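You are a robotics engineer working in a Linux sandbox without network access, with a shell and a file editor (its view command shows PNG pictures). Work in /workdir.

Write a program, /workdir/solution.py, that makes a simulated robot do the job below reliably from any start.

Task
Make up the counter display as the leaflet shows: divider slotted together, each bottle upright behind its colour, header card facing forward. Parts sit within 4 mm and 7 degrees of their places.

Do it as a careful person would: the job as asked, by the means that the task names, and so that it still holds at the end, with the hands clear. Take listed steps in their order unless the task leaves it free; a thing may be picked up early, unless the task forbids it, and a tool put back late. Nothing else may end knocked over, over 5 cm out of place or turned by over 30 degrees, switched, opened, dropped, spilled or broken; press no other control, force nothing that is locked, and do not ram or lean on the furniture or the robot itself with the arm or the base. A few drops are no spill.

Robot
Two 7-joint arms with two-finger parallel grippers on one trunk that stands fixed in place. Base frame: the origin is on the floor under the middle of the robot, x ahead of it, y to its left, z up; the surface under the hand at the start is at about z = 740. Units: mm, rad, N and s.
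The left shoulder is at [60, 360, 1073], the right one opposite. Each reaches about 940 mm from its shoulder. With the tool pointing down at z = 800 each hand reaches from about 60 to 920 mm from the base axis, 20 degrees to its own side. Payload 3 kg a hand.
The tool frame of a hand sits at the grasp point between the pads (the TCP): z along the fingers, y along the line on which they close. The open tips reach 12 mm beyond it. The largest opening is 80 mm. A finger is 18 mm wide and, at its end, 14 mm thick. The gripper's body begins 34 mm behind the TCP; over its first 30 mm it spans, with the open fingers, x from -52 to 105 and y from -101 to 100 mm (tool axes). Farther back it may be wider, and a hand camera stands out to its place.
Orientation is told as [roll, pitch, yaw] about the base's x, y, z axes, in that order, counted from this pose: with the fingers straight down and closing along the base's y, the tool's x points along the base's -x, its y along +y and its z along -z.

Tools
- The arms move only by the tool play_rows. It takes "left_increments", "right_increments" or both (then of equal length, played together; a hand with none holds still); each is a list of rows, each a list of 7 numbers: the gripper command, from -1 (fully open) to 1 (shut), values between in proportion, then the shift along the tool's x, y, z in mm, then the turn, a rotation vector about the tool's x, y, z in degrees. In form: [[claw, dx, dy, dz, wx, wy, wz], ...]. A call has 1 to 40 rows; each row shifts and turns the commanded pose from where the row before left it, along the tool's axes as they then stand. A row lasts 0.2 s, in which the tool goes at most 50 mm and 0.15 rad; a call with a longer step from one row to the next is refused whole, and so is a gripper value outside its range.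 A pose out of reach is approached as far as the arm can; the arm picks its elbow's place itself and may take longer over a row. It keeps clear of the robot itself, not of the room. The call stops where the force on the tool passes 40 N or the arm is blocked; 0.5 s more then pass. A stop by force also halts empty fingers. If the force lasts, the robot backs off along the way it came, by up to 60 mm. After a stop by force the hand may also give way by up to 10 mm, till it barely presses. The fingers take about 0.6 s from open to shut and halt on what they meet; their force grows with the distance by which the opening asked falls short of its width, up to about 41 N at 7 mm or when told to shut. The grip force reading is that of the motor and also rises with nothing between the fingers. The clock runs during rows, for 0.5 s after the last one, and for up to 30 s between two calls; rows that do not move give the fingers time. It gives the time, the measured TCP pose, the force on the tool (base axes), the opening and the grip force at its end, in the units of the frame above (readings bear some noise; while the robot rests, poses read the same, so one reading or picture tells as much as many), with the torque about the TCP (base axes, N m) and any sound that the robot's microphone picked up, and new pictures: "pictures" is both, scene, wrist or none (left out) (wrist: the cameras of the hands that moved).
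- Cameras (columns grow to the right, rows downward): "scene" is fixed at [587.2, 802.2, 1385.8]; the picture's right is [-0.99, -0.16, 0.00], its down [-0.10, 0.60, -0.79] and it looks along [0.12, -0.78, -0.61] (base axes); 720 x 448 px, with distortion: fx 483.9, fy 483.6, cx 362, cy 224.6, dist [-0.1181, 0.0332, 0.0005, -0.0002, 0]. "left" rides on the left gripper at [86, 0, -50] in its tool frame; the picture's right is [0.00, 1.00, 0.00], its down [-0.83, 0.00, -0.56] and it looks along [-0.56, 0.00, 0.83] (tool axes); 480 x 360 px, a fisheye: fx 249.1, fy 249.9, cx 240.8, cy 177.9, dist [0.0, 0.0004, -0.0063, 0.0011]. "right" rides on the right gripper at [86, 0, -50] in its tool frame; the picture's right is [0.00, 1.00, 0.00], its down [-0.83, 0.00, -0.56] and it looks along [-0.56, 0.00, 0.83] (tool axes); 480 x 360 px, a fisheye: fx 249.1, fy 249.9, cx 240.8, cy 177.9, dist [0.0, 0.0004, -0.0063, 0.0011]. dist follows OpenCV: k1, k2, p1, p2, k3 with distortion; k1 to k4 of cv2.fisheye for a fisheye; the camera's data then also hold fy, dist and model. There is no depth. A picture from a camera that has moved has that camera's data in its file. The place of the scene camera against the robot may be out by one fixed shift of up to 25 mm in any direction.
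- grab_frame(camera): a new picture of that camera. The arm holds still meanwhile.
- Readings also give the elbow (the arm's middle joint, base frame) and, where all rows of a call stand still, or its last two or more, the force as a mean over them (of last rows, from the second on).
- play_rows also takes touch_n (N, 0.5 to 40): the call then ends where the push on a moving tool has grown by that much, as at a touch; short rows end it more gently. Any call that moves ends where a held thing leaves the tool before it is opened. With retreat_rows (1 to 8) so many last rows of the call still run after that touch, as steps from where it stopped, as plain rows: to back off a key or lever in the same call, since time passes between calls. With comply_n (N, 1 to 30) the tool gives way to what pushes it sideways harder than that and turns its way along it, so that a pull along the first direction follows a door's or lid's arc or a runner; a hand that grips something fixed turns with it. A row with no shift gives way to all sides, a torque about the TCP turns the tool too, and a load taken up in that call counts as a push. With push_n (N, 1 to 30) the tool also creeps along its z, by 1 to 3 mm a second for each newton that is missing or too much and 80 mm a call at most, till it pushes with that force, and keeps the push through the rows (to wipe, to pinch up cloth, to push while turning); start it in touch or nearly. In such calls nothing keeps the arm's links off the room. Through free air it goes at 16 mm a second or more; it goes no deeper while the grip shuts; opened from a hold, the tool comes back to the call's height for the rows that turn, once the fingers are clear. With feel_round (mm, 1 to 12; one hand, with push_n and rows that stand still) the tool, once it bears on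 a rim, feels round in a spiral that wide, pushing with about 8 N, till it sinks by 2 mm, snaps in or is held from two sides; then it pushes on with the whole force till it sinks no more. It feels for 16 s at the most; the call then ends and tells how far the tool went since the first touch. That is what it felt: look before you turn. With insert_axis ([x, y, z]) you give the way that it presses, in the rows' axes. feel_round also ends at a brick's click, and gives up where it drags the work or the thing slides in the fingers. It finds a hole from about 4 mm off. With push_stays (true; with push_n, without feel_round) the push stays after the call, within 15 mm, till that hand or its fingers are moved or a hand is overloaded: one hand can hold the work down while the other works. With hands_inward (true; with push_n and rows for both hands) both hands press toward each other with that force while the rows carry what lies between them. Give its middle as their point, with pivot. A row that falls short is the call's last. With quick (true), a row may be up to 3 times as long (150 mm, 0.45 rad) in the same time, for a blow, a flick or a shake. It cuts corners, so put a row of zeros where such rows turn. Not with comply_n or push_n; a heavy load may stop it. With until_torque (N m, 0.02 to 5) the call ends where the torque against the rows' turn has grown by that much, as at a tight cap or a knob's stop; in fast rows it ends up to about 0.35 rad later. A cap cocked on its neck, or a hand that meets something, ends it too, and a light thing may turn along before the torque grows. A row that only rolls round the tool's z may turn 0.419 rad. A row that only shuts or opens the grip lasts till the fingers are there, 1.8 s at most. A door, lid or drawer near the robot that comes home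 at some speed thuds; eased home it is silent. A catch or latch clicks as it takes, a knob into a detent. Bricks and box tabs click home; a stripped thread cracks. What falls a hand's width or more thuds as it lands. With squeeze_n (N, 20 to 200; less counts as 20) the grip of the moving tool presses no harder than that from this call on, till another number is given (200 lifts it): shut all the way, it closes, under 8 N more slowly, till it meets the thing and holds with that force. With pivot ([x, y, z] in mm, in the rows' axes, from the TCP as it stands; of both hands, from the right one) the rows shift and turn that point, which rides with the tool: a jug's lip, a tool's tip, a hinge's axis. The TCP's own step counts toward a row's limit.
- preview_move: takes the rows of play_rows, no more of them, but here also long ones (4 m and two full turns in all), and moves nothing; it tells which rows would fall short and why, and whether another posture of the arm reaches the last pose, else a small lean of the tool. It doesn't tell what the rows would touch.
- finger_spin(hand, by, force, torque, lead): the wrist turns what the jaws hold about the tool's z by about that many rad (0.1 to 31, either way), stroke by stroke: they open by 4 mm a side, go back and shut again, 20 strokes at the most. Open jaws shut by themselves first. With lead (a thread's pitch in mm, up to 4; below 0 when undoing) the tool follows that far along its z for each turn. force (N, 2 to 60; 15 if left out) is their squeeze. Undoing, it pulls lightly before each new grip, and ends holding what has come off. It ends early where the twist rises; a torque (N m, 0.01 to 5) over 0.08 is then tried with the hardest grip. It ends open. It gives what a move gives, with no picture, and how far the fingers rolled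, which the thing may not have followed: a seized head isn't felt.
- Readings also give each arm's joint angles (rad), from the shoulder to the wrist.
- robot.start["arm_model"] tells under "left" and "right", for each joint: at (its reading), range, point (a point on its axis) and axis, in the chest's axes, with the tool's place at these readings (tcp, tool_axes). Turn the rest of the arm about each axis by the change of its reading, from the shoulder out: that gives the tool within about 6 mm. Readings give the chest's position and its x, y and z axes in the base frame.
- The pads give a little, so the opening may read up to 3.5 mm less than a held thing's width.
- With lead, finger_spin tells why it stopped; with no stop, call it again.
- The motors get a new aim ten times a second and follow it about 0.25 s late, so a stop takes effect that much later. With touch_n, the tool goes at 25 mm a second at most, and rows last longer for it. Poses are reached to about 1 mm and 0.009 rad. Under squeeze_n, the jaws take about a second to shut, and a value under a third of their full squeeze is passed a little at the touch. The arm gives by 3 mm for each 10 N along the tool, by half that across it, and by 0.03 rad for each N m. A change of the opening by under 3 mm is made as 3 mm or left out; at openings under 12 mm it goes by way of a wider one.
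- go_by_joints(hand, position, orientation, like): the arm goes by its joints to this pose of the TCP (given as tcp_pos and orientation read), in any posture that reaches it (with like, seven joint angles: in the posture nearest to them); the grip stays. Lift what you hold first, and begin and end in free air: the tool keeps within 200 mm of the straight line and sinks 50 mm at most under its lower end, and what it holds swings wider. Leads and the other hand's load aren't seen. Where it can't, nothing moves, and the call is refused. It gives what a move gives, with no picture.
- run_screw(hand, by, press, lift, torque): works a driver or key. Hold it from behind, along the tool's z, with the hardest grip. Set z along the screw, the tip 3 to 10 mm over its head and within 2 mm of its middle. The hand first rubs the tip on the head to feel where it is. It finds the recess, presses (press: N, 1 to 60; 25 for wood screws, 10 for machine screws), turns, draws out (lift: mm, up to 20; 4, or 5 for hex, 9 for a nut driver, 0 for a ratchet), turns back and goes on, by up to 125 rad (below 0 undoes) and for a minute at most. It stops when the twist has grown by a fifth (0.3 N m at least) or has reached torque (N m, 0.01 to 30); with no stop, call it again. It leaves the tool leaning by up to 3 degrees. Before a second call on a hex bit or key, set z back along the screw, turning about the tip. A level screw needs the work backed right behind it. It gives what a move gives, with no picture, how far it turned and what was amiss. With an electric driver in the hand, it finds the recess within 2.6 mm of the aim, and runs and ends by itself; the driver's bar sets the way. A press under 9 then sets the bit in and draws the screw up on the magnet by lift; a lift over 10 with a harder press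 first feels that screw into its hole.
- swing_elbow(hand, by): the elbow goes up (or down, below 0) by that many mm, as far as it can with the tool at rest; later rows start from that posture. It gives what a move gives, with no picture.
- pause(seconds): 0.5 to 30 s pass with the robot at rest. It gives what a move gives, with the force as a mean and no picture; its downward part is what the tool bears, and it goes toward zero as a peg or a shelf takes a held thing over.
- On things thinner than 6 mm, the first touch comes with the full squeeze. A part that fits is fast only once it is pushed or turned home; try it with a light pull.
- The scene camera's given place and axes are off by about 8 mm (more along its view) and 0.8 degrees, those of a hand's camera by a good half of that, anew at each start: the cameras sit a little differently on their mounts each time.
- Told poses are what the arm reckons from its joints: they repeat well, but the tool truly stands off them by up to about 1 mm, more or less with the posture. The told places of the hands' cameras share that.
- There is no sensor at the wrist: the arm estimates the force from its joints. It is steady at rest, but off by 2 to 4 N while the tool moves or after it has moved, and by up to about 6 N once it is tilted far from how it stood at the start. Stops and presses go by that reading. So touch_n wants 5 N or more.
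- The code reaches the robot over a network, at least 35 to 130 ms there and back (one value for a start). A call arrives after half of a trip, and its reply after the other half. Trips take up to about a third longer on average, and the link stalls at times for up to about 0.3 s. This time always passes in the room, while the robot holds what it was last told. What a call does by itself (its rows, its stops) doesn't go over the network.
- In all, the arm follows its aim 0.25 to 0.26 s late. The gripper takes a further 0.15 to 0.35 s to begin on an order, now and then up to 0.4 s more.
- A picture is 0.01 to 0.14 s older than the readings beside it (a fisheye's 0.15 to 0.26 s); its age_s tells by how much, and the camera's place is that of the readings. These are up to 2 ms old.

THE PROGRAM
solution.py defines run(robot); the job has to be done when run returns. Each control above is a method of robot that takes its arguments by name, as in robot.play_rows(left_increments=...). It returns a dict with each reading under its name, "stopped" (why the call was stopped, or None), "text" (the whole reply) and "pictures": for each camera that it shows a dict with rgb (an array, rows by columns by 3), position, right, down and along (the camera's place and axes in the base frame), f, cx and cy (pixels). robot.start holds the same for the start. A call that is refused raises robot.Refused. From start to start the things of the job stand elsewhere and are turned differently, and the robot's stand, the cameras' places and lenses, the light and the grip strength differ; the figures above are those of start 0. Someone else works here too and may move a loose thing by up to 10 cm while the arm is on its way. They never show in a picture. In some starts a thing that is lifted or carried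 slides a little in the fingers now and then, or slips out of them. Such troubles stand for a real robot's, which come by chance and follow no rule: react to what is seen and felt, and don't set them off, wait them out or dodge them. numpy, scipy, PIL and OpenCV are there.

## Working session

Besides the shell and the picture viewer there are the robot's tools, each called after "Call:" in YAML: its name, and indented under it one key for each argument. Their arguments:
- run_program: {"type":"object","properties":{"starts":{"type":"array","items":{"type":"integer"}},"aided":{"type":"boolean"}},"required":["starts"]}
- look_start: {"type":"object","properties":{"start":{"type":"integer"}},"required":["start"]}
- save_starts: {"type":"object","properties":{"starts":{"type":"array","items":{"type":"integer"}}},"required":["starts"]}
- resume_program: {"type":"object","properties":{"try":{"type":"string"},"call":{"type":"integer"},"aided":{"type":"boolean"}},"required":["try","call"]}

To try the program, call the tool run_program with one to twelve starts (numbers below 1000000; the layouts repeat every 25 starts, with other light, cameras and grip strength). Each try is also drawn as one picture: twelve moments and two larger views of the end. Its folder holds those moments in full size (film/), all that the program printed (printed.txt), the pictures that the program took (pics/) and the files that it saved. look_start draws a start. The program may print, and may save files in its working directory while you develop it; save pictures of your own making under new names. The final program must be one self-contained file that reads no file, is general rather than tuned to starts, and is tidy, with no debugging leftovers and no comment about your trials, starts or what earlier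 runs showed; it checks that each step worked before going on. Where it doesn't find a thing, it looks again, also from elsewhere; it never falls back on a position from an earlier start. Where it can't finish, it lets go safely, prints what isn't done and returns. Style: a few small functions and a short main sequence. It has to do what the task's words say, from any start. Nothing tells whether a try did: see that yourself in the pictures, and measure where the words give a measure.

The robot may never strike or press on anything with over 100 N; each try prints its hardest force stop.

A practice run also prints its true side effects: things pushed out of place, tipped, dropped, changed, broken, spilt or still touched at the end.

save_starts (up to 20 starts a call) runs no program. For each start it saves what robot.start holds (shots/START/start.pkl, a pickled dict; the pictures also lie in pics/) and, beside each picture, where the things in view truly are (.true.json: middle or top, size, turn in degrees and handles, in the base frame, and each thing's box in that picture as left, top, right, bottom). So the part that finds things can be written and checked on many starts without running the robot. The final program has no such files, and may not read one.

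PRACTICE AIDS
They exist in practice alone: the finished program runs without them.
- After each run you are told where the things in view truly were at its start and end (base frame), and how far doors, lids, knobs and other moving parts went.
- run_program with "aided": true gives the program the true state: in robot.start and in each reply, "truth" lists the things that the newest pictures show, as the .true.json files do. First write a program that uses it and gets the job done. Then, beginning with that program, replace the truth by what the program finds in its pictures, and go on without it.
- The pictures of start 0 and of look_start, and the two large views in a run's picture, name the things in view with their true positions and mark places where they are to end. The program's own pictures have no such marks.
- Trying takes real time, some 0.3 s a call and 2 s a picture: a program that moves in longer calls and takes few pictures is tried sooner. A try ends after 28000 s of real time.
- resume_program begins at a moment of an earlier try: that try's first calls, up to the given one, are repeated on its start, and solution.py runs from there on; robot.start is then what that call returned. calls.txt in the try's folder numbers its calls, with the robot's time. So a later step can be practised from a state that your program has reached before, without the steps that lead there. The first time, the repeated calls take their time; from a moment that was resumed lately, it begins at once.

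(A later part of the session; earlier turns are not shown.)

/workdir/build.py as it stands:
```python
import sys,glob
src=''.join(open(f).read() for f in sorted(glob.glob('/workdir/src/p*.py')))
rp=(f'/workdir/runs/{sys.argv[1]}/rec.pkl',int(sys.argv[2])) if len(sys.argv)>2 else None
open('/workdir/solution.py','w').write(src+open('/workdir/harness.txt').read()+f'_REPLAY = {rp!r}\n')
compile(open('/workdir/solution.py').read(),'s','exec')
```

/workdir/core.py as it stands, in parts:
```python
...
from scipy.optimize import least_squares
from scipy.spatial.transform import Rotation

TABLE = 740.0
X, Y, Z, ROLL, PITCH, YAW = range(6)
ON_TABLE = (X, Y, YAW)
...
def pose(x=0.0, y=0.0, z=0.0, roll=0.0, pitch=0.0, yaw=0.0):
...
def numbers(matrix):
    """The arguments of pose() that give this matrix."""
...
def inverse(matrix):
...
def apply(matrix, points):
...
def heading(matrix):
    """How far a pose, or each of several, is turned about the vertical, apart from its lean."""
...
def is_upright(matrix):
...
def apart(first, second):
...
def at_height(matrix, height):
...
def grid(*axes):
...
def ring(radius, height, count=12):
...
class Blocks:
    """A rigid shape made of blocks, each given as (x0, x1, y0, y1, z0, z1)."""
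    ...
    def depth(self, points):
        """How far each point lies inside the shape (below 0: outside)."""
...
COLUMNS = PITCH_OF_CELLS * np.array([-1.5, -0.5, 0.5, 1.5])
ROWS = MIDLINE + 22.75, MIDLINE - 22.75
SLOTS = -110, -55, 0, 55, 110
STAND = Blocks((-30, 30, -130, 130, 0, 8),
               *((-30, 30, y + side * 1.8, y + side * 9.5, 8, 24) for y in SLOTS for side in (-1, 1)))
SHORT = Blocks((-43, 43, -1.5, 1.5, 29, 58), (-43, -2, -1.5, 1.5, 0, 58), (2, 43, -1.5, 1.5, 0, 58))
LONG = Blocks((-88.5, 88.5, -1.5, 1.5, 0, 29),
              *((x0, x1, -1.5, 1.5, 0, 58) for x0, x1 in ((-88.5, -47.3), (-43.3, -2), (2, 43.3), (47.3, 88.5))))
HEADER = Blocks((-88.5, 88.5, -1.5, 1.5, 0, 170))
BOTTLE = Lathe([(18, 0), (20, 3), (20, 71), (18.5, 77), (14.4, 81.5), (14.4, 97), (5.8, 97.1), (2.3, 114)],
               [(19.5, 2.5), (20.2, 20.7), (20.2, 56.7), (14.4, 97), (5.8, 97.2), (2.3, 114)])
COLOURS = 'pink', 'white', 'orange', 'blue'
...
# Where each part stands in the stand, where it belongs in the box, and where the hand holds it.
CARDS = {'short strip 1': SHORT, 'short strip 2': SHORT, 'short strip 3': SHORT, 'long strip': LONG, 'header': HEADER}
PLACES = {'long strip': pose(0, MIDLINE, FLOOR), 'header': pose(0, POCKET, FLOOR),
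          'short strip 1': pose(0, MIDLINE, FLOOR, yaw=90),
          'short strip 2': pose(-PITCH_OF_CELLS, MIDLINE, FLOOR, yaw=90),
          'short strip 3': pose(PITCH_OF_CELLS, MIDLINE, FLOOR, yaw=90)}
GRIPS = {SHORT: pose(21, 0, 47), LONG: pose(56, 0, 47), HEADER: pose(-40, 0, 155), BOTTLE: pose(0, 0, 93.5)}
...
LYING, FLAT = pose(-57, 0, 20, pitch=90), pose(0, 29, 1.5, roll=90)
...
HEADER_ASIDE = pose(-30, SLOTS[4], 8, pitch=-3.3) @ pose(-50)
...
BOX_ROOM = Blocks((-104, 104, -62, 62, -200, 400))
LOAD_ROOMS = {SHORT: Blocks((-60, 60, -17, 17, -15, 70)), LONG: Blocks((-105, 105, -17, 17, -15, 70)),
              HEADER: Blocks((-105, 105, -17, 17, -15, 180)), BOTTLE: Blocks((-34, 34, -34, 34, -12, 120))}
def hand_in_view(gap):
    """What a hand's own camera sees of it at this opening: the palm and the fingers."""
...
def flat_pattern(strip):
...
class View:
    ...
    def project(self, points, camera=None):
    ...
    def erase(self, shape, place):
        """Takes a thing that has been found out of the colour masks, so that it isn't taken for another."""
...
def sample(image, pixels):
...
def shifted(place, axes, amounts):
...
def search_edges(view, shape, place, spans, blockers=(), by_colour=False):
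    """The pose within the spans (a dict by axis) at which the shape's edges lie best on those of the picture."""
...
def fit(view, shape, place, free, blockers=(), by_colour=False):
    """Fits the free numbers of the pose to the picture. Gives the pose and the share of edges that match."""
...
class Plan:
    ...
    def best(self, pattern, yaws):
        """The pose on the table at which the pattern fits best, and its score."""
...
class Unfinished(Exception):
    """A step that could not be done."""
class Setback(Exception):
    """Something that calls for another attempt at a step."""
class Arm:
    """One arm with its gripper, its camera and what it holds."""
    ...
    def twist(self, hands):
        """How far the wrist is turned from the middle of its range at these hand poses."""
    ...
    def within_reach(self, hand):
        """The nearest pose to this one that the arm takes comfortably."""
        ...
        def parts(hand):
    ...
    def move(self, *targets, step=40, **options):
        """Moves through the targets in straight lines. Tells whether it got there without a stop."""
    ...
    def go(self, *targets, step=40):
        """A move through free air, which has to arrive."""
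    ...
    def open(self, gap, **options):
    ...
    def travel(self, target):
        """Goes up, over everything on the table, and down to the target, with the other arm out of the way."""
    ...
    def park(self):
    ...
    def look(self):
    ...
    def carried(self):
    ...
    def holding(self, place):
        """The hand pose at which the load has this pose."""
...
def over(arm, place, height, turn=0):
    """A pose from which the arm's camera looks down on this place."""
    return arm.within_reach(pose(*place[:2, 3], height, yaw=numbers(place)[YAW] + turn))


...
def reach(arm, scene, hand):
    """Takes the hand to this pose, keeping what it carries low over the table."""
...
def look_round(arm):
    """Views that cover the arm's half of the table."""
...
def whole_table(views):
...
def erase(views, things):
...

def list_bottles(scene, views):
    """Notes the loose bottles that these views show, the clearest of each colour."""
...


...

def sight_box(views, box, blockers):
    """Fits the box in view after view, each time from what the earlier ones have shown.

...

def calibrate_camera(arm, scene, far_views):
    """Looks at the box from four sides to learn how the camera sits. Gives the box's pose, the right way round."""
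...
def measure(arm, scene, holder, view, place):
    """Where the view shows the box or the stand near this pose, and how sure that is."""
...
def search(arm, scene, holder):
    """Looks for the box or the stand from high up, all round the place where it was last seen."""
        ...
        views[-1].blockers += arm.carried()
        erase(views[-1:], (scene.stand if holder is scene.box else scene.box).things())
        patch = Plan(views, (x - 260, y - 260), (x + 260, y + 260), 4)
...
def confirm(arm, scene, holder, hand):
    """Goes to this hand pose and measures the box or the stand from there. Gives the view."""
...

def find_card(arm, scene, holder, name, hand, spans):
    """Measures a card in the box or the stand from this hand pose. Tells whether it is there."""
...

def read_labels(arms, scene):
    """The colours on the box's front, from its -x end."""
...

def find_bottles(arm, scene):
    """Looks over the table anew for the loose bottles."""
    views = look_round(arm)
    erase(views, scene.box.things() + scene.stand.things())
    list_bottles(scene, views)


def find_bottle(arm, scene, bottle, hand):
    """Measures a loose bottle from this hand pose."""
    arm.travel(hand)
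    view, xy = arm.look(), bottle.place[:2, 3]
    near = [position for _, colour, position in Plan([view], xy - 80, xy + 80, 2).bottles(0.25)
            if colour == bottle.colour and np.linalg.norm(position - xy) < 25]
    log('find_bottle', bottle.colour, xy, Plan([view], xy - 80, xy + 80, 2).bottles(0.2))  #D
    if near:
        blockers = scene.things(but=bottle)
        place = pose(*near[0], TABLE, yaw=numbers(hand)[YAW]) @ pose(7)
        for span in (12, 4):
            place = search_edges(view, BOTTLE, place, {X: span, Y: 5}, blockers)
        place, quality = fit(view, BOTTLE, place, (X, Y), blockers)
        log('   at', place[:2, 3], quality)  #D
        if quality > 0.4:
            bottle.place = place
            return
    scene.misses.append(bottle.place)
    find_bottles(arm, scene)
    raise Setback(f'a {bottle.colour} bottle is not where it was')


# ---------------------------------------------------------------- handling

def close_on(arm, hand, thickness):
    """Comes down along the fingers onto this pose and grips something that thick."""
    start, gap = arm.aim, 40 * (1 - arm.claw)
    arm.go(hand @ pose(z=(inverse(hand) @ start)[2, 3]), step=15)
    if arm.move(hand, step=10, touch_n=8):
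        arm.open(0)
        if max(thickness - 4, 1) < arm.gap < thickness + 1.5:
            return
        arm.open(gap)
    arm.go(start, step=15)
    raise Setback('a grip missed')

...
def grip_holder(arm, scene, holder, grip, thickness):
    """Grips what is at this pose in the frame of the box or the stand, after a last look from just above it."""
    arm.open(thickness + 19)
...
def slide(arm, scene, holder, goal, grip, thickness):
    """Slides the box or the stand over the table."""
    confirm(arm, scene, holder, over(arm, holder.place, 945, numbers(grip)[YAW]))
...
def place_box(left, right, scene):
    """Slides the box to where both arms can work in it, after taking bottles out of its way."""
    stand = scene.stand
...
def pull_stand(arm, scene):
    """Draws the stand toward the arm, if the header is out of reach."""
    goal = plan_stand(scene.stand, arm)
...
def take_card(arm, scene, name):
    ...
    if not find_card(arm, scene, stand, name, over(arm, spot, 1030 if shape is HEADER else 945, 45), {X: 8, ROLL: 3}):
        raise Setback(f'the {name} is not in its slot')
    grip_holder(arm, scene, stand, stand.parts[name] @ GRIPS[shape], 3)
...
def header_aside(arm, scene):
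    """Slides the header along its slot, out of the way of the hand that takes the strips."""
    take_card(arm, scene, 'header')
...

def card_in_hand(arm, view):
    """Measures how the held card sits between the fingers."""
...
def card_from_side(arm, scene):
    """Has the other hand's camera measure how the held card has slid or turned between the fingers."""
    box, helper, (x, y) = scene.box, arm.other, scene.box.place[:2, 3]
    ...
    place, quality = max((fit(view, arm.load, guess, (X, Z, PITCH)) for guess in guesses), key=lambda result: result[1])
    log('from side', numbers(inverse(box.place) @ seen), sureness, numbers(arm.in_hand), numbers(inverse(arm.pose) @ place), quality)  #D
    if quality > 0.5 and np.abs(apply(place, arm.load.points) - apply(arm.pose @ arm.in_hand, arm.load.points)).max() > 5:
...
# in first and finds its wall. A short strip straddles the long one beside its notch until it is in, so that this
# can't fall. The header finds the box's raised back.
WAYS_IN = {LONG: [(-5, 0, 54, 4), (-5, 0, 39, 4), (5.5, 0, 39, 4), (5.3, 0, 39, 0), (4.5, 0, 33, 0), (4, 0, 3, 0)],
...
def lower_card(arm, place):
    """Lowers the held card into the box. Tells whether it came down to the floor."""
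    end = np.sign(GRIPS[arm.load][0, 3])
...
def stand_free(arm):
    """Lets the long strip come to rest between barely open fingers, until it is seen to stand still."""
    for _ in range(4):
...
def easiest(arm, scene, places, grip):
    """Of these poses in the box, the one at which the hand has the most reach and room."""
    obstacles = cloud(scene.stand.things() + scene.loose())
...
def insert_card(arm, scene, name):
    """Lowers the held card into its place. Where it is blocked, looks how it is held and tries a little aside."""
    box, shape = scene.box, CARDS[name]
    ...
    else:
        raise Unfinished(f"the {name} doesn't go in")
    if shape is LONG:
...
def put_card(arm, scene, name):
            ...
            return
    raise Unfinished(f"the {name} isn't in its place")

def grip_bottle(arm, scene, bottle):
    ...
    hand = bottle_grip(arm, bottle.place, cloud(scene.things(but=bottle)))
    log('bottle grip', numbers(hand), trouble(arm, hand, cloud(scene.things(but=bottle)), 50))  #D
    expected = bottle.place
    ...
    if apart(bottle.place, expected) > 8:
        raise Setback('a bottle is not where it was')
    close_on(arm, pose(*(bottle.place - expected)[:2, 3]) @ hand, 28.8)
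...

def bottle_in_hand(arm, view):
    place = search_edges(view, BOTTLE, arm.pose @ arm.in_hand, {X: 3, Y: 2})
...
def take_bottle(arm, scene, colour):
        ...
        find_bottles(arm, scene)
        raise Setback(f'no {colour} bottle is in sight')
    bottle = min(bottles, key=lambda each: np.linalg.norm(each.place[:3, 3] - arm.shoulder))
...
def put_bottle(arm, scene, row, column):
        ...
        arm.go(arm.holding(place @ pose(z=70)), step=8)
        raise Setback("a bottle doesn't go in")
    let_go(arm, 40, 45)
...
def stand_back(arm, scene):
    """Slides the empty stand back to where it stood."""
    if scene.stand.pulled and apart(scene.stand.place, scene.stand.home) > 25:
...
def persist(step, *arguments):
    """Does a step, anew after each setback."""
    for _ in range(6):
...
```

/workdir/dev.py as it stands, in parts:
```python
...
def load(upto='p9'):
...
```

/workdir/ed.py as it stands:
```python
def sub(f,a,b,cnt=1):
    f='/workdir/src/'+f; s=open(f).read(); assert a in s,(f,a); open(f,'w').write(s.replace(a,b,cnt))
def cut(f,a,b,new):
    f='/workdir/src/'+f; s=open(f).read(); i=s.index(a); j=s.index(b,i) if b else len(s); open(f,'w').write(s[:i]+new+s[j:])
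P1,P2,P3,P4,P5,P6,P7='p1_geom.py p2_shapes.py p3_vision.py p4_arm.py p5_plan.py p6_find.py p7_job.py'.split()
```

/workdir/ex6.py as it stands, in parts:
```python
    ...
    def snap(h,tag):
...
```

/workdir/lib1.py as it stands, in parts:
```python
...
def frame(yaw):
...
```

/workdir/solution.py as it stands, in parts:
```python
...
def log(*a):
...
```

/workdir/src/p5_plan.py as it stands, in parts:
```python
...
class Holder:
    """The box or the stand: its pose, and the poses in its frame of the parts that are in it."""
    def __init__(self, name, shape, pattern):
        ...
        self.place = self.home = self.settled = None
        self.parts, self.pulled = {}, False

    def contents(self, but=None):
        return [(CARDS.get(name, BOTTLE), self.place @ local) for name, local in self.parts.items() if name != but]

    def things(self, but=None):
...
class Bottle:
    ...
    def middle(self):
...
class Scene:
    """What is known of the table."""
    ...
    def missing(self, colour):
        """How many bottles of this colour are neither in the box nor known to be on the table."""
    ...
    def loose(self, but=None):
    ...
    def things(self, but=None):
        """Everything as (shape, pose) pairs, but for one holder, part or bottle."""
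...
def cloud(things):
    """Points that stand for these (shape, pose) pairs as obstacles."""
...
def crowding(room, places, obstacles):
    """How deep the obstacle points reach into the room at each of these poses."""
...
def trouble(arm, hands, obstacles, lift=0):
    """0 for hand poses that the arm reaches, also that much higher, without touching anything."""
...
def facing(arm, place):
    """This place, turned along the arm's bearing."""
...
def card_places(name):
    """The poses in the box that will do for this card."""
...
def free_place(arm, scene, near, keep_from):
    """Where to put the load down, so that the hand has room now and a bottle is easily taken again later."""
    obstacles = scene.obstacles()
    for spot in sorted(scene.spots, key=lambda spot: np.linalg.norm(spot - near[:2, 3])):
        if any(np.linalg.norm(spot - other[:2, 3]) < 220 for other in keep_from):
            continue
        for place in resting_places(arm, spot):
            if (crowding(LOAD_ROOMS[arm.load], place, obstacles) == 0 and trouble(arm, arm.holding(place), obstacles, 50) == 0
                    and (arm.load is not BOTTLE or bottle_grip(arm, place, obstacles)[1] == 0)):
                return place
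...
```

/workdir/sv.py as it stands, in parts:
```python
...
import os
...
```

```bash
cd /workdir && python - <<'E'
from ed import *
sub(P1,"from scipy.spatial.transform import Rotation","from scipy.spatial import KDTree\nfrom scipy.spatial.transform import Rotation")
sub(P5,'''    obstacles = scene.obstacles()
    for spot in sorted''','''    obstacles = scene.obstacles()
    footprints = KDTree(obstacles[:, :2])
    for spot in sorted''')
sub(P5,'''            if (crowding(LOAD_ROOMS[arm.load], place, obstacles) == 0 and trouble(arm, arm.holding(place), obstacles, 50) == 0
''','''            if (footprints.query(apply(place, arm.load.points)[:, :2])[0].min() > 25
                    and trouble(arm, arm.holding(place), obstacles, 50) == 0
''')
sub(P6,"yaw=numbers(place)[YAW] + turn))","yaw=heading(place) + turn))")
cut(P6,"def list_bottles","def sight_box",'''def list_bottles(scene, views, yaws=()):
    """Notes the loose bottles that these views show, the clearest of each colour."""
    scene.bottles = []
    for colour, place in whole_table(views).bottles(yaws):
        if scene.missing(colour) and sum(apart(place, miss) < 25 for miss in scene.misses) < 2:
            scene.bottles.append(Bottle(colour, place))


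def survey(left, right, scene):
    """Finds the stand, the box and the bottles, and calibrates both cameras on the box."""
    views = {arm: look_round(arm) for arm in (left, right)}
    all_views = views[left] + views[right]
    for holder in (scene.stand, scene.box):
        holder.place, score = whole_table(all_views).best(holder.pattern, np.arange(-180, 180, 4))
        log(holder.name, numbers(holder.place), score)  #D
        if score < 0.5:
            raise Setback(f'the {holder.name} is not in sight')
        erase(all_views, holder.things())
    list_bottles(scene, all_views)
    first, second = (calibrate_camera(arm, scene, views[arm]) for arm in (right, left))
    if abs(heading(inverse(first) @ second)) > 90:
        raise Setback("the box's front can't be told from its back")
    list_bottles(scene, all_views)
    if len(scene.bottles) < 2:
        raise Setback('the bottles are not in sight')
    map_table(scene, all_views)
    search(left, scene, scene.stand)
    scene.box.home, scene.stand.home = scene.box.place, scene.stand.place


def map_table(scene, views):
    """Notes the fixtures, the spots where things can be put down, and where the bottles that aren't needed belong."""
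    places = np.array([place[:2, 3] for _, place in scene.things()])
    (front, right), (back, left) = places.min(0), places.max(0)
    fixtures = whole_table(views).fixtures()
    scene.fixtures = fixtures[(fixtures[:, 0] > front + 100) & (BOX_ROOM.depth(apply(inverse(scene.box.place), fixtures)) < -25)]
    scene.spots = grid(np.arange(front, back, 15), np.arange(right - 40, left + 40, 15))
    scene.homes = {bottle.colour: bottle.place for bottle in scene.bottles if bottle.colour not in COLOURS}


''')
sub(P6,"        erase(views[-1:], (scene.stand if holder is scene.box else scene.box).things())",
"        erase(views[-1:], [thing for other in (scene.box, scene.stand) if other is not holder for thing in other.things()])")
cut(P6,"def find_card","def read_labels",'''def find_card(arm, scene, holder, name, spot, turn, spans):
    """Measures a card in the box or the stand from above a spot in its frame. Tells whether it is there."""
    shape = CARDS[name]
    arm.open(80)
    for glance in (0, 20, -20):
        hand = over(arm, holder.place @ holder.parts[name] @ spot, 1030 if shape is HEADER else 940, turn + glance)
        view, expected = confirm(arm, scene, holder, hand), holder.place @ holder.parts[name]
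        blockers = scene.things(but=name)
        place, quality = fit(view, shape, search_edges(view, shape, expected, spans, blockers), sorted({Y, *spans}), blockers)
        log('find_card', name, numbers(inverse(holder.place) @ place), quality)  #D
        if quality > 0.45:
            if abs((inverse(expected) @ place)[0, 3]) < 2.5:
                place = shifted(place, [X], -(inverse(expected) @ place)[0, 3])
            holder.parts[name] = inverse(holder.place) @ place
            return True
    return False


def find_fallen(arm, scene, name):
    """Looks for a strip that lies flat on the table. Gives it as a thing of its own, with its top toward -y."""
    shape = CARDS[name]
    corners = zip(apply(FLAT, shape.low), apply(FLAT, shape.high))
    strip = Holder(name, Blocks(*(np.transpose(pair).ravel() for pair in corners)), flat_pattern(shape))
    views = look_round(arm)
    erase(views, scene.things())
    strip.place, score = whole_table(views).best(strip.pattern, np.arange(0, 180, 5))
    log('fallen', numbers(strip.place), score)  #D
    if shape is HEADER or score < 0.5:
        raise Setback(f'the {name} was dropped and does not lie where it can be picked up')
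    view = confirm(arm, scene, strip, over(arm, facing(arm, strip.place), 900))
    log('sides', [fit(view, strip.shape, strip.place @ pose(yaw=turn), ON_TABLE, scene.things())[1] for turn in (0, 180)])  #D
    strip.place = max((fit(view, strip.shape, strip.place @ pose(yaw=turn), ON_TABLE, scene.things()) for turn in (0, 180)),
                      key=lambda result: result[1])[0]
    return strip


''')
cut(P6,"def find_bottles",None,'''def find_bottles(arm, scene):
    """Looks over the table anew for the loose bottles, standing or lying."""
    views = look_round(arm)
    erase(views, scene.box.things() + scene.stand.things())
    list_bottles(scene, views, range(0, 360, 15))


def measure_bottle(view, colour, place, blockers, span):
    """Where the view shows a bottle near this pose, and how well it matches (0 if the colour is another)."""
    spans = {X: span, Y: span} if is_upright(place) else {Y: span, Z: span, ROLL: span * 0.7}
    for share in (1, 0.3):
        place = search_edges(view, BOTTLE, place, {axis: share * limit for axis, limit in spans.items()}, blockers)
    place, quality = fit(view, BOTTLE, place, list(spans), blockers)
    log('  bottle', colour, place[:2, 3], quality, view.share(colour, apply(place, ring(10, 88))))  #D
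    return place, quality * (view.share(colour, apply(place, ring(10, 88))) > 0.6)


def find_bottle(arm, scene, bottle, hand):
    """Measures a loose bottle from this hand pose."""
    arm.travel(hand)
    view, guesses = arm.look(), [bottle.place]
    if not is_upright(bottle.place):
        guesses.append(bottle.middle() @ pose(roll=180) @ pose(z=-57))
    place, quality = max((measure_bottle(view, bottle.colour, guess, scene.things(but=bottle), 14) for guess in guesses),
                         key=lambda result: result[1])
    if quality < 0.42:
        scene.misses.append(bottle.place)
        find_bottles(arm, scene)
        raise Setback(f'a {bottle.colour} bottle is not where it was')
    bottle.place = place


def is_filled(arm, scene, cell):
    """Whether a bottle of the right colour is seen to stand in this cell."""
    box = scene.box
    arm.open(48)
    for height in (45, 100):
        view = confirm(arm, scene, box, box.place @ box.parts[cell] @ GRIPS[BOTTLE] @ pose(z=height))
        expected = box.place @ box.parts[cell]
        place, quality = measure_bottle(view, scene.labels[cell[1]], expected, scene.things(but=cell), 4)
        if quality > 0.35 and apart(place, expected) < 5:
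            return True
    return False

''')
sub(P5,"for name, local in self.parts.items() if name != but]","for name, local in self.parts.items() if name != but]")
E
cat > src/p7_job.py <<'E'
# ---------------------------------------------------------------- handling

def close_on(arm, hand, thickness):
    """Comes down along the fingers onto this pose and grips something that thick."""
    start, gap = arm.aim, 40 * (1 - arm.claw)
    arm.go(hand @ pose(z=(inverse(hand) @ start)[2, 3]), step=15)
    if arm.move(hand, step=10, touch_n=8):
        arm.open(0)
        if max(thickness - 4, 1) < arm.gap < thickness + 1.5:
            return
        arm.open(gap)
    arm.go(start, step=15)
    raise Setback('a grip missed')


def let_go(arm, gap, clearance):
    arm.open(gap)
    arm.load = None
    arm.go(arm.aim @ pose(z=clearance), step=12)


def set_down(arm, scene, near, keep_from=()):
    """Lowers the load onto the free spot nearest to one place and well away from others. Gives its pose there."""
    place, gap = free_place(arm, scene, near, keep_from), arm.gap
    log('set down', numbers(arm.holding(place)))  #D
    reach(arm, scene, pose(z=14) @ arm.holding(place))
    arm.move(pose(z=-6) @ arm.holding(place), step=2, touch_n=5)
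    let_go(arm, gap + 21, 45)
    return place


# ---------------------------------------------------------------- the box and the stand

def grip_holder(arm, scene, holder, grip, thickness):
    """Grips what is at this pose in the frame of the box or the stand, after a last look from just above it."""
    arm.open(thickness + 19)
    confirm(arm, scene, holder, holder.place @ grip @ pose(z=35))
    close_on(arm, holder.place @ grip, thickness)


def slide(arm, scene, holder, goal, grip, thickness):
    """Slides the box or the stand over the table."""
    confirm(arm, scene, holder, over(arm, holder.place, 945, heading(grip)))
    grip_holder(arm, scene, holder, grip, thickness)
    arm.move(*(between(holder.place, goal)[1:] @ grip), step=14)
    place = arm.pose @ inverse(grip)
    holder.place, holder.shifted = pose(*place[:2, 3], TABLE, yaw=heading(place)), True
    let_go(arm, thickness + 19, 35)
    confirm(arm, scene, holder, over(arm, holder.place, 945, heading(grip)))


def place_box(left, right, scene):
    """Slides the box to where both arms can work in it, after taking bottles out of its way."""
    stand = scene.stand
    on_stand = [(STAND, pose()), (HEADER, HEADER_ASIDE), *((CARDS[name], local) for name, local in stand.parts.items())]
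    stand_things = [(shape, base @ local) for shape, local in on_stand for base in (stand.place, plan_stand(stand, left))]
    for cleared in range(4):
        remaining, place, drag = plan_box(scene, left, right, np.r_[cloud(scene.loose() + stand_things), scene.fixtures])
        if remaining < 6 or cleared == 3 or right.load:
            break
        bottle = min(scene.bottles, key=lambda each: apart(each.place, place))
        move_bottle(right, scene, bottle, bottle.place, keep_from=[place])
    if drag:
        slide(drag[0], scene, scene.box, place, drag[1], 3)
    scene.box.settled = scene.box.place


def keep_box_in_reach(left, right, scene):
    if apart(scene.box.place, scene.box.settled) > 15:
        place_box(left, right, scene)


def pull_stand(arm, scene):
    """Draws the stand toward the arm, if the header is out of reach."""
    goal = plan_stand(scene.stand, arm)
    if apart(goal, scene.stand.place) > 10:
        slide(arm, scene, scene.stand, goal, pose(0, SLOTS[0], 48), 3)


def stand_back(arm, scene):
    """Slides the empty stand back to where it stood."""
    if scene.stand.shifted and apart(scene.stand.place, scene.stand.home) > 25:
        slide(arm, scene, scene.stand, scene.stand.home, pose(0, SLOTS[0], 26), 19)


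# ---------------------------------------------------------------- the cards

def take_card(arm, scene, name):
    stand, shape = scene.stand, CARDS[name]
    if not find_card(arm, scene, stand, name, pose(-20 if shape is HEADER else 10, -15), 45, {X: 8, ROLL: 3}):
        del stand.parts[name]
        raise Setback(f'the {name} is not in its slot')
    grip_holder(arm, scene, stand, stand.parts[name] @ GRIPS[shape], 3)
    x, _, z, _, pitch, _ = numbers(inverse(arm.pose) @ stand.place @ stand.parts[name])
    arm.load, arm.in_hand = shape, pose(x, 0, z, pitch=pitch)


def header_aside(arm, scene):
    """Slides the header along its slot, out of the way of the hand that takes the strips."""
    stand = scene.stand
    if 'header' not in stand.parts:
        raise Unfinished('the header is not in its slot')
    take_card(arm, scene, 'header')
    lifted, aside = pose(0, SLOTS[4], 15), HEADER_ASIDE @ pose(z=1, roll=-1)
    way = lifted @ pose(stand.parts['header'][0, 3]), lifted @ pose(-80), aside
    arm.move(*(arm.holding(stand.place @ local) for local in way), step=8)
    released, expected = arm.pose @ arm.in_hand, stand.place
    let_go(arm, 22, 35)
    stand.parts['header'] = HEADER_ASIDE @ pose(roll=-2)
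    search(arm, scene, stand)
    if apart(stand.place, expected) > 5:
        stand.parts['header'], stand.shifted = inverse(stand.place) @ released, True
        raise Setback('the stand moved along with the header')


def pinch_flat(arm, scene, strip):
    """Takes a strip that lies flat by its long edges, with a light grip."""
    shape = CARDS[strip.name]
    turns = [pose(yaw=turn) for turn in (0, 180)]
    grips = np.array([turn @ pose(x, 0, 12) for turn in turns for x in ((-21, -28) if shape is SHORT else (22, -22))])
    troubles = trouble(arm, strip.place @ grips, scene.obstacles(), 60)
    log('pinch', troubles)  #D
    if troubles.min() > 12:
        raise Unfinished(f'the {strip.name} was dropped where the hand has no room')
    grip = grips[troubles.argmin()]
    arm.open(76)
    confirm(arm, scene, strip, strip.place @ grip @ pose(z=70))
    arm.go(strip.place @ grip @ pose(z=8), step=15)
    arm.move(strip.place @ grip @ pose(z=-5), step=1, touch_n=5)
    arm.go(arm.aim @ pose(z=0.5))
    arm.open(0, squeeze_n=20)
    if not 54 < arm.gap < 60:
        let_go(arm, 76, 60)
        raise Setback('a grip missed')
    arm.load, arm.in_hand = shape, inverse(grip) @ FLAT @ pose(yaw=heading(grip))


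def turn_upright(arm, scene):
    """Has the other hand take the flat strip by its end and turn it upright, and takes it back from above."""
    helper, shape = arm.other, arm.load
    end = pose(shape.half_length - 4, 0, 12, pitch=90) @ pose(yaw=180)
    meeting = pose(520, 60 * arm.outward, 1010, yaw=-90 * arm.outward)
    reach(arm, scene, meeting)
    hand, upright = arm.pose @ arm.in_hand @ end, meeting @ inverse(GRIPS[shape])
    helper.open(24)
    helper.go(hand @ pose(z=200), hand @ pose(z=45))
    try:
        close_on(helper, hand, 3)
        helper.load, helper.in_hand = shape, inverse(end)
        let_go(arm, 80, 130)
        helper.go(helper.holding(upright), step=20)
        arm.open(22, squeeze_n=200)
        close_on(arm, meeting, 3)
        arm.load, arm.in_hand = shape, inverse(GRIPS[shape])
    finally:
        let_go(helper, 24, 45)
        helper.go(helper.aim @ pose(z=180))
        helper.park()


def card_in_hand(arm, view):
    """Measures how the held card sits between the fingers; a short strip also by its lower corner against the table."""
    place = search_edges(view, arm.load, arm.pose @ arm.in_hand, {Y: 3, YAW: 1.5})
    place, quality = fit(view, arm.load, place, (Y, YAW))
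    if arm.load is SHORT:
        offsets = np.arange(-9, 9, 0.1)
        warmth = sample(view.warmth, view.project(apply(place, grid(offsets - SHORT.half_length, [0], [0])))[None])[0]
        rise = warmth[10:] - warmth[:-10]
        log('corner', offsets[5 + rise.argmax()], rise.max(), warmth[0], warmth[-1])  #D
        if warmth[0] < -0.1 and rise.max() > 0.25:
            place = place @ pose(offsets[5 + rise.argmax()])
    log('card_in_hand', numbers(inverse(arm.pose) @ place), quality)  #D
    arm.in_hand = inverse(arm.pose) @ place


def card_from_side(arm, scene):
    """Has the other hand's camera measure how the held card has slid or turned between the fingers."""
    box, helper, (x, y) = scene.box, arm.other, scene.box.place[:2, 3]
    hands = [pose(x, y, TABLE + 110 + GRIPS[arm.load][2, 3] * 1.25, yaw=yaw) for yaw in (0, 180)]
    reach(arm, scene, arm.within_reach(min(hands, key=lambda hand: abs(arm.twist(hand)))))
    helper.go(pose(x, y + 270 * helper.outward, 1020, pitch=-30, yaw=-90 * helper.outward))
    view = helper.look()
    helper.park()
    view.blockers.append((hand_in_view(arm.gap), arm.pose))
    seen, sureness = measure(helper, scene, box, view, box.place)
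    if sureness > 0.55:
        view.camera = box.place @ inverse(seen) @ view.camera
    guesses = (search_edges(view, arm.load, arm.pose @ pose(pitch=pitch) @ arm.in_hand, {X: 10, Z: 14, PITCH: 3})
               for pitch in range(-30, 31, 5))
    place, quality = max((fit(view, arm.load, guess, (X, Z, PITCH)) for guess in guesses), key=lambda result: result[1])
    log('from side', numbers(inverse(box.place) @ seen), sureness, numbers(arm.in_hand), numbers(inverse(arm.pose) @ place), quality)  #D
    if quality > 0.5 and np.abs(apply(place, arm.load.points) - apply(arm.pose @ arm.in_hand, arm.load.points)).max() > 5:
        arm.in_hand = inverse(arm.pose) @ place


# Ways into the box as (x, y, z, pitch) of a card's leading lower corner, counted from where it ends. That corner dips
# in first and finds its wall. A short strip straddles the long one beside its notch until it is in, so that this
# can't fall. The header finds the box's raised back.
WAYS_IN = {LONG: [(-5, 0, 54, 4), (-5, 0, 39, 4), (5.5, 0, 39, 4), (5.3, 0, 39, 0), (4.5, 0, 33, 0), (4, 0, 3, 0)],
           SHORT: [(0, 9, 61, 4), (0, 9, 50, 4), (-2.5, 9, 48, 4), (-2.5, 9, 43, 4), (3.5, 9, 43, 4), (3.3, 9, 43, 0),
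                   (2.3, 9, 35, 0), (2, 0, 35, 0), (2, 0, 3, 0)],
           HEADER: [(-4.5, -2.5, 64, 2), (-4.5, -2.5, 49, 2), (-4.5, 3.5, 49, 2), (-4.5, 3, 42, 2), (3.5, 2.5, 42, 2),
                    (3, 2.5, 42, 0), (1.5, 1, 35, 0), (1, 0.5, 3, 0)]}

# Where a card is held, counted from its place, for the camera to have a good view of it and of the box.
CARD_LOOKOUTS = {LONG: pose(-55, 0, 80), SHORT: pose(-40, 0, 75), HEADER: pose(0, 35, 85)}


def aim_card(arm, scene, local):
    """Measures the box, the held card and, for a short strip, the long one in one picture. Gives the card's goal."""
    box = scene.box
    view = confirm(arm, scene, box, arm.within_reach(arm.holding(box.place @ local @ CARD_LOOKOUTS[arm.load])))
    card_in_hand(arm, view)
    if arm.load is not SHORT:
        return box.place @ local
    expected, blockers = box.place @ PLACES['long strip'], scene.things(but='long strip') + arm.carried()
    place, quality = fit(view, LONG, search_edges(view, LONG, expected, {Y: 3}, blockers), ON_TABLE, blockers)
    log('long', numbers(inverse(expected) @ place), quality)  #D
    if quality < 0.4:
        raise Setback("the long strip doesn't stand")
    seen = inverse(box.place) @ place @ inverse(PLACES['long strip']) @ local
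    return box.place @ pose(*(seen - local)[:2, 3].clip(-1.5, 1.5)) @ local


def lower_card(arm, place):
    """Lowers the held card into the box. Tells whether it came down to the floor."""
    end = np.sign(GRIPS[arm.load][0, 3])
    corner = pose(end * arm.load.half_length)
    way = [arm.holding(place @ corner @ pose(end * x, y, z, pitch=end * pitch) @ inverse(corner))
           for x, y, z, pitch in WAYS_IN[arm.load]]
    arm.go(at_height(way[0], arm.aim[2, 3]), pose(z=15) @ way[0], step=15)
    snap(arm)  #D
    if arm.move(*way, step=4, touch_n=11 if arm.load is HEADER else 7):
        arm.move(pose(z=-9) @ way[-1], step=1.5, touch_n=5)
    log('seated', numbers(inverse(place) @ arm.pose @ arm.in_hand))  #D
    return (inverse(place) @ arm.pose @ arm.in_hand)[2, 3] < 9


def tilt_between_fingers(arm):
    view, upright = arm.look(), arm.pose @ arm.in_hand
    place, quality = fit(view, LONG, search_edges(view, LONG, upright, {ROLL: 4}), (ROLL, YAW))
    log('tilt', numbers(inverse(upright) @ place)[ROLL], quality)  #D
    return numbers(inverse(upright) @ place)[ROLL]


def stand_free(arm):
    """Lets the long strip come to rest between barely open fingers, until it is seen to stand still."""
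    for _ in range(4):
        arm.open(4)
        arm.robot.pause(seconds=2)
        arm.open(8)
        if all(abs(tilt_between_fingers(arm)) < 1 for _ in range(3)):
            return
        arm.open(0)


def easiest(arm, scene, places, grip):
    """Of these poses in the box, the one at which the hand has the most reach and room."""
    obstacles = np.r_[cloud(scene.stand.things() + scene.loose()), scene.fixtures]
    hands = scene.box.place @ np.array(places) @ grip
    return places[(trouble(arm, hands, obstacles, 130) + np.arange(len(places)) / 100).argmin()]


def insert_card(arm, scene, name):
    """Lowers the held card into its place. Where it is blocked, looks how it is held and tries a little aside."""
    box, shape = scene.box, CARDS[name]
    local = easiest(arm, scene, card_places(name), GRIPS[shape])
    for x, y in ((0, 0), (0, 0), (2.5, 1), (-2.5, 1), (0, -1)):
        place = aim_card(arm, scene, local) @ pose(x, y * (shape is HEADER))
        box.parts[name] = local
        if lower_card(arm, place):
            if shape is LONG:
                stand_free(arm)
            return let_go(arm, 16, 35)
        del box.parts[name]
        arm.go(pose(z=TABLE + 85 - (arm.pose @ arm.in_hand)[2, 3]) @ arm.aim, step=4)
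        card_from_side(arm, scene)
    raise Unfinished(f"the {name} doesn't go in")


def put_card(arm, scene, name):
    """Takes a card from the stand, or from where it has fallen, lowers it into the box and checks that it is there."""
    box = scene.box
    if not box.parts:
        keep_box_in_reach(arm, arm.other, scene)
    if name in scene.stand.parts:
        take_card(arm, scene, name)
        arm.go(pose(z=30) @ arm.aim, step=10)
        del scene.stand.parts[name]
    elif not arm.load and name not in box.parts:
        pinch_flat(arm, scene, find_fallen(arm, scene, name))
    if arm.load and arm.in_hand[2, 2] < 0.5:
        turn_upright(arm, scene)
    if arm.load:
        insert_card(arm, scene, name)
    turn = 45 if arm.twist(box.place @ box.parts[name]) < 0 else -45
    spot = inverse(box.parts[name]) @ pose(yaw=heading(box.parts[name]))
    if not find_card(arm, scene, box, name, spot, turn, {X: 3, Y: 4, YAW: 2}):
        del box.parts[name]
        raise Setback(f"the {name} isn't in its place")


# ---------------------------------------------------------------- the bottles

def grip_bottle(arm, scene, bottle):
    """Grips a loose bottle, after a last look from just above it."""
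    arm.open(48)
    find_bottle(arm, scene, bottle, over(arm, facing(arm, bottle.middle()), 930, 30 * (len(scene.misses) % 2)))
    hand, drawback = bottle_grip(arm, bottle.place, scene.obstacles(but=bottle))
    log('bottle grip', numbers(hand), drawback)  #D
    if drawback > 16:
        raise Unfinished(f'a {bottle.colour} bottle is out of reach or leaves the hand no room')
    expected = bottle.place
    thickness = 28.8 if (inverse(expected) @ hand)[2, 3] > 80 else 40
    arm.open(thickness + 19.2)
    find_bottle(arm, scene, bottle, hand @ pose(z=45))
    if apart(bottle.place, expected) > 8:
        raise Setback('a bottle is not where it was')
    close_on(arm, bottle.place @ inverse(expected) @ hand, thickness)
    if is_upright(expected):
        expected = pose(*expected[:3, 3], yaw=heading(hand))
    arm.load, arm.in_hand = BOTTLE, inverse(hand) @ expected
    scene.bottles.remove(bottle)
    scene.handled.add(bottle.colour)


def move_bottle(arm, scene, bottle, near, keep_from):
    grip_bottle(arm, scene, bottle)
    bottle.place = set_down(arm, scene, near, keep_from)
    scene.bottles.append(bottle)


def stand_up(arm, scene, bottle):
    """Stands up a bottle that lies, after moving the neighbours that leave the hand no room."""
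    for other in sorted(scene.bottles, key=lambda each: apart(each.middle(), bottle.middle()))[1:5]:
        if bottle_grip(arm, bottle.place, scene.obstacles(but=bottle))[1] < 3:
            break
        if is_upright(other.place) and apart(other.middle(), bottle.middle()) < 170:
            move_bottle(arm, scene, other, other.place, keep_from=[bottle.middle(), scene.box.place])
    for _ in range(2):
        if not is_upright(bottle.place):
            move_bottle(arm, scene, bottle, bottle.middle(), keep_from=[scene.box.place])


def nearest_bottle(scene, colour):
    """The distance from the box of the nearest loose bottle of this colour, and that bottle."""
    return min(((apart(each.place, scene.box.place), each) for each in scene.bottles if each.colour == colour),
               key=lambda pair: pair[0], default=(np.inf, None))


def take_bottle(arm, scene, colour):
    """Takes a loose bottle of this colour so that it hangs straight below the hand. Any that have fallen are stood up."""
    if any(scene.missing(each) for each in COLOURS):
        find_bottles(arm, scene)
    for bottle in [each for each in scene.bottles if not is_upright(each.place)]:
        stand_up(arm, scene, bottle)
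    _, bottle = nearest_bottle(scene, colour)
    if bottle is None:
        raise Setback(f'no {colour} bottle is in sight')
    grip_bottle(arm, scene, bottle)
    if not is_upright(arm.in_hand):
        bottle.place = set_down(arm, scene, bottle.place, keep_from=[scene.box.place])
        scene.bottles.append(bottle)
        grip_bottle(arm, scene, bottle)


def bottle_in_hand(arm, view):
    place = search_edges(view, BOTTLE, arm.pose @ arm.in_hand, {X: 3, Y: 2})
    place, quality = fit(view, BOTTLE, place, (X, Y))
    full, q2 = fit(view, BOTTLE, place, (X, Y, Z, ROLL, PITCH))  #D
    log('bottle_in_hand', numbers(inverse(arm.pose) @ place), quality, numbers(inverse(place) @ full), q2)  #D
    arm.in_hand = inverse(arm.pose) @ place


def insert_bottle(arm, scene, cell):
    """Lowers the held bottle into its cell. Where it is blocked, it is stood on the table, to be gripped afresh."""
    box = scene.box
    local = easiest(arm, scene, cell_places(*cell), GRIPS[BOTTLE])
    for height in (130, 70):
        bottle_in_hand(arm, confirm(arm, scene, box, arm.holding(box.place @ local @ pose(z=height))))
    place, box.parts[cell] = box.place @ local, local
    if arm.move(*(arm.holding(place @ pose(z=z)) for z in (63, 4)), step=5, touch_n=7):
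        arm.move(arm.holding(place @ pose(z=-5)), step=2, touch_n=5)
    log('seated', numbers(inverse(place) @ arm.pose @ arm.in_hand))  #D
    if (inverse(place) @ arm.pose @ arm.in_hand)[2, 3] < 12:
        return let_go(arm, 40, 45)
    del box.parts[cell]
    arm.go(arm.holding(place @ pose(z=130)), step=10)
    set_down(arm, scene, box.place, keep_from=[box.place])
    raise Setback("a bottle doesn't go in")


def put_bottle(arm, scene, cell):
    """Stands a bottle of the colour that the label asks for in this cell, and checks that it is there."""
    box = scene.box
    if len(box.parts) < len(CARDS):
        keep_box_in_reach(arm.other, arm, scene)
    if cell not in box.parts:
        if not arm.load:
            take_bottle(arm, scene, scene.labels[cell[1]])
        insert_bottle(arm, scene, cell)
    if not is_filled(arm, scene, cell):
        del box.parts[cell]
        raise Setback("a bottle isn't in its cell")


def fill_row(arm, scene, row):
    """Fills a row, each time with the bottle that has the shortest way."""
    find_bottles(arm, scene)
    while cells := [(row, column) for column in range(len(COLUMNS)) if (row, column) not in scene.box.parts]:
        persist(put_bottle, arm, scene, min(cells, key=lambda cell: nearest_bottle(scene, scene.labels[cell[1]])[0]))


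def bottles_back(arm, scene):
    """Puts back a bottle that isn't needed, if it had to be moved."""
    for bottle in list(scene.bottles):
        home = scene.homes.get(bottle.colour, bottle.place)
        if bottle.colour in scene.handled and apart(bottle.place, home) > 25:
            move_bottle(arm, scene, bottle, home, keep_from=[])


# ---------------------------------------------------------------- the job

def persist(step, *arguments):
    """Does a step, anew after each setback."""
    for _ in range(6):
        try:
            return step(*arguments)
        except Setback as setback:
            reason = setback
            log('SETBACK', setback)  #D
    raise Unfinished(reason)


def make_up_display(left, right, scene):
    persist(survey, left, right, scene)
    persist(place_box, left, right, scene)
    persist(pull_stand, left, scene)
    scene.labels = persist(read_labels, (left, right), scene)
    log(scene.labels)  #D
    persist(header_aside, left, scene)
    for name in ('long strip', 'short strip 1', 'short strip 2', 'short strip 3'):
        persist(put_card, left, scene, name)
    for row in range(len(ROWS)):
        fill_row(right, scene, row)
    persist(put_card, left, scene, 'header')


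def clear_away(arm, scene):
    if arm.load:
        set_down(arm, scene, arm.pose, keep_from=[scene.box.place])
    arm.park()


def attempt(robot, step, *arguments):
    """Does a step, and says what kept it from its end."""
    try:
        step(*arguments)
    except (Unfinished, Setback, robot.Refused) as reason:
        print(f'Stopped: {reason}.')
        log('STOPPED', reason)  #D


def report(scene):
    cards = [f'the {name}' for name in CARDS if name not in scene.box.parts]
    bottles = len(ROWS) * len(COLUMNS) - sum(part not in CARDS for part in scene.box.parts)
    left_out = cards + [f'{bottles} of the bottles'] * (bottles > 0)
    print(f'Not in the display: {", ".join(left_out)}.' if left_out else 'The display is made up.')


def run(robot):
    left, right, scene = Arm(robot, 'left'), Arm(robot, 'right'), Scene()
    left.other, right.other = right, left
    attempt(robot, make_up_display, left, right, scene)
    for arm in sorted((left, right), key=lambda arm: arm.load is None):
        attempt(robot, clear_away, arm, scene)
    attempt(robot, persist, stand_back, left, scene)
    attempt(robot, persist, bottles_back, right, scene)
    for arm in (left, right):
        attempt(robot, arm.park)
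    report(scene)
E
sed -i 's/self.parts, self.pulled = {}, False/self.parts, self.shifted = {}, False/' src/p5_plan.py
python build.py && cat > t14.py <<'E'
from sv import *
import time,sys
class R: start=pickle.load(open('shots/0/start.pkl','rb'))
for r in NAMES:
    if r in('019_start1','018_start9'): continue
    t=time.time()
    vs,sc,B,d=get(r); left,right=Arm(R,'left'),Arm(R,'right')
    erase(vs,sc.stand.things()+sc.box.things())
    list_bottles(sc,vs); map_table(sc,vs); sc.box.home,sc.stand.home=sc.box.place,sc.stand.place
    ok=lambda:[round(min([np.linalg.norm(b.place[:2,3]-c) for n,c in B if n==b.colour]+[999])) for b in sc.bottles]
    a=ok(); t1=time.time(); list_bottles(sc,vs[4:],range(0,360,15)); t1=time.time()-t1; b=ok()
    stand=sc.stand; goal=plan_stand(stand,left)
    on_stand = [(STAND, pose()), (HEADER, HEADER_ASIDE), *((CARDS[name], local) for name, local in stand.parts.items())]
    obstacles = cloud(sc.loose() + [(shape, base @ local) for shape, local in on_stand for base in (stand.place, goal)])
    P=[plan_box(sc,left,right,o) for o in (obstacles,np.r_[obstacles,sc.fixtures])]
    print(r[4:],len(a),max(a),len(b),max(b),sum(not is_upright(x.place) for x in sc.bottles),'%.0fs'%t1,len(sc.fixtures),[(round(p[0]),np.round(numbers(p[1])-numbers(sc.box.place))[[0,1,5]].tolist()) for p in P],[round(float(x),1) for b in sc.bottles if (x:=bottle_grip(right,b.place,sc.obstacles(but=b))[1])>0],'%.0fs'%(time.time()-t))
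E
python t14.py
```

```text
start0 9 7 9 9 0 5s 0 [(0, [-150.0, -30.0, -30.0]), (0, [-150.0, -30.0, -30.0])] [0.1, 0.2, 0.3] 14s
start1 9 6 9 9 0 5s 0 [(0, [-150.0, -30.0, 0.0]), (0, [-150.0, -30.0, 0.0])] [0.1, 0.1] 15s
start13 9 6 9 8 0 5s 172 [(0, [-100.0, 0.0, 0.0]), (0, [-100.0, 0.0, 0.0])] [] 17s
start6 9 8 9 10 0 5s 0 [(0, [-70.0, -70.0, -60.0]), (0, [-70.0, -70.0, -60.0])] [0.3, 0.2, 0.2] 16s
start16 9 10 9 7 0 5s 0 [(0, [0.0, 0.0, 0.0]), (0, [0.0, 0.0, 0.0])] [0.1] 11s
start18 9 9 9 9 0 5s 171 [(0, [-90.0, -20.0, 0.0]), (0, [-90.0, -20.0, 0.0])] [0.1, 0.3, 0.3] 13s
start24 9 5 9 5 0 5s 396 [(0, [-80.0, 40.0, 0.0]), (0, [-80.0, 40.0, 0.0])] [] 13s
start3 9 7 9 5 0 5s 528 [(0, [0.0, -10.0, 30.0]), (0, [0.0, -10.0, 30.0])] [] 12s
start5 9 9 8 83 1 5s 0 [(0, [-90.0, 70.0, 0.0]), (0, [-90.0, 70.0, 0.0])] [1.0] 11s
start9 9 7 9 11 0 5s 0 [(24, [-70.0, -60.0, -45.0]), (24, [-70.0, -60.0, -45.0])] [0.1, 10.4] 45s
```

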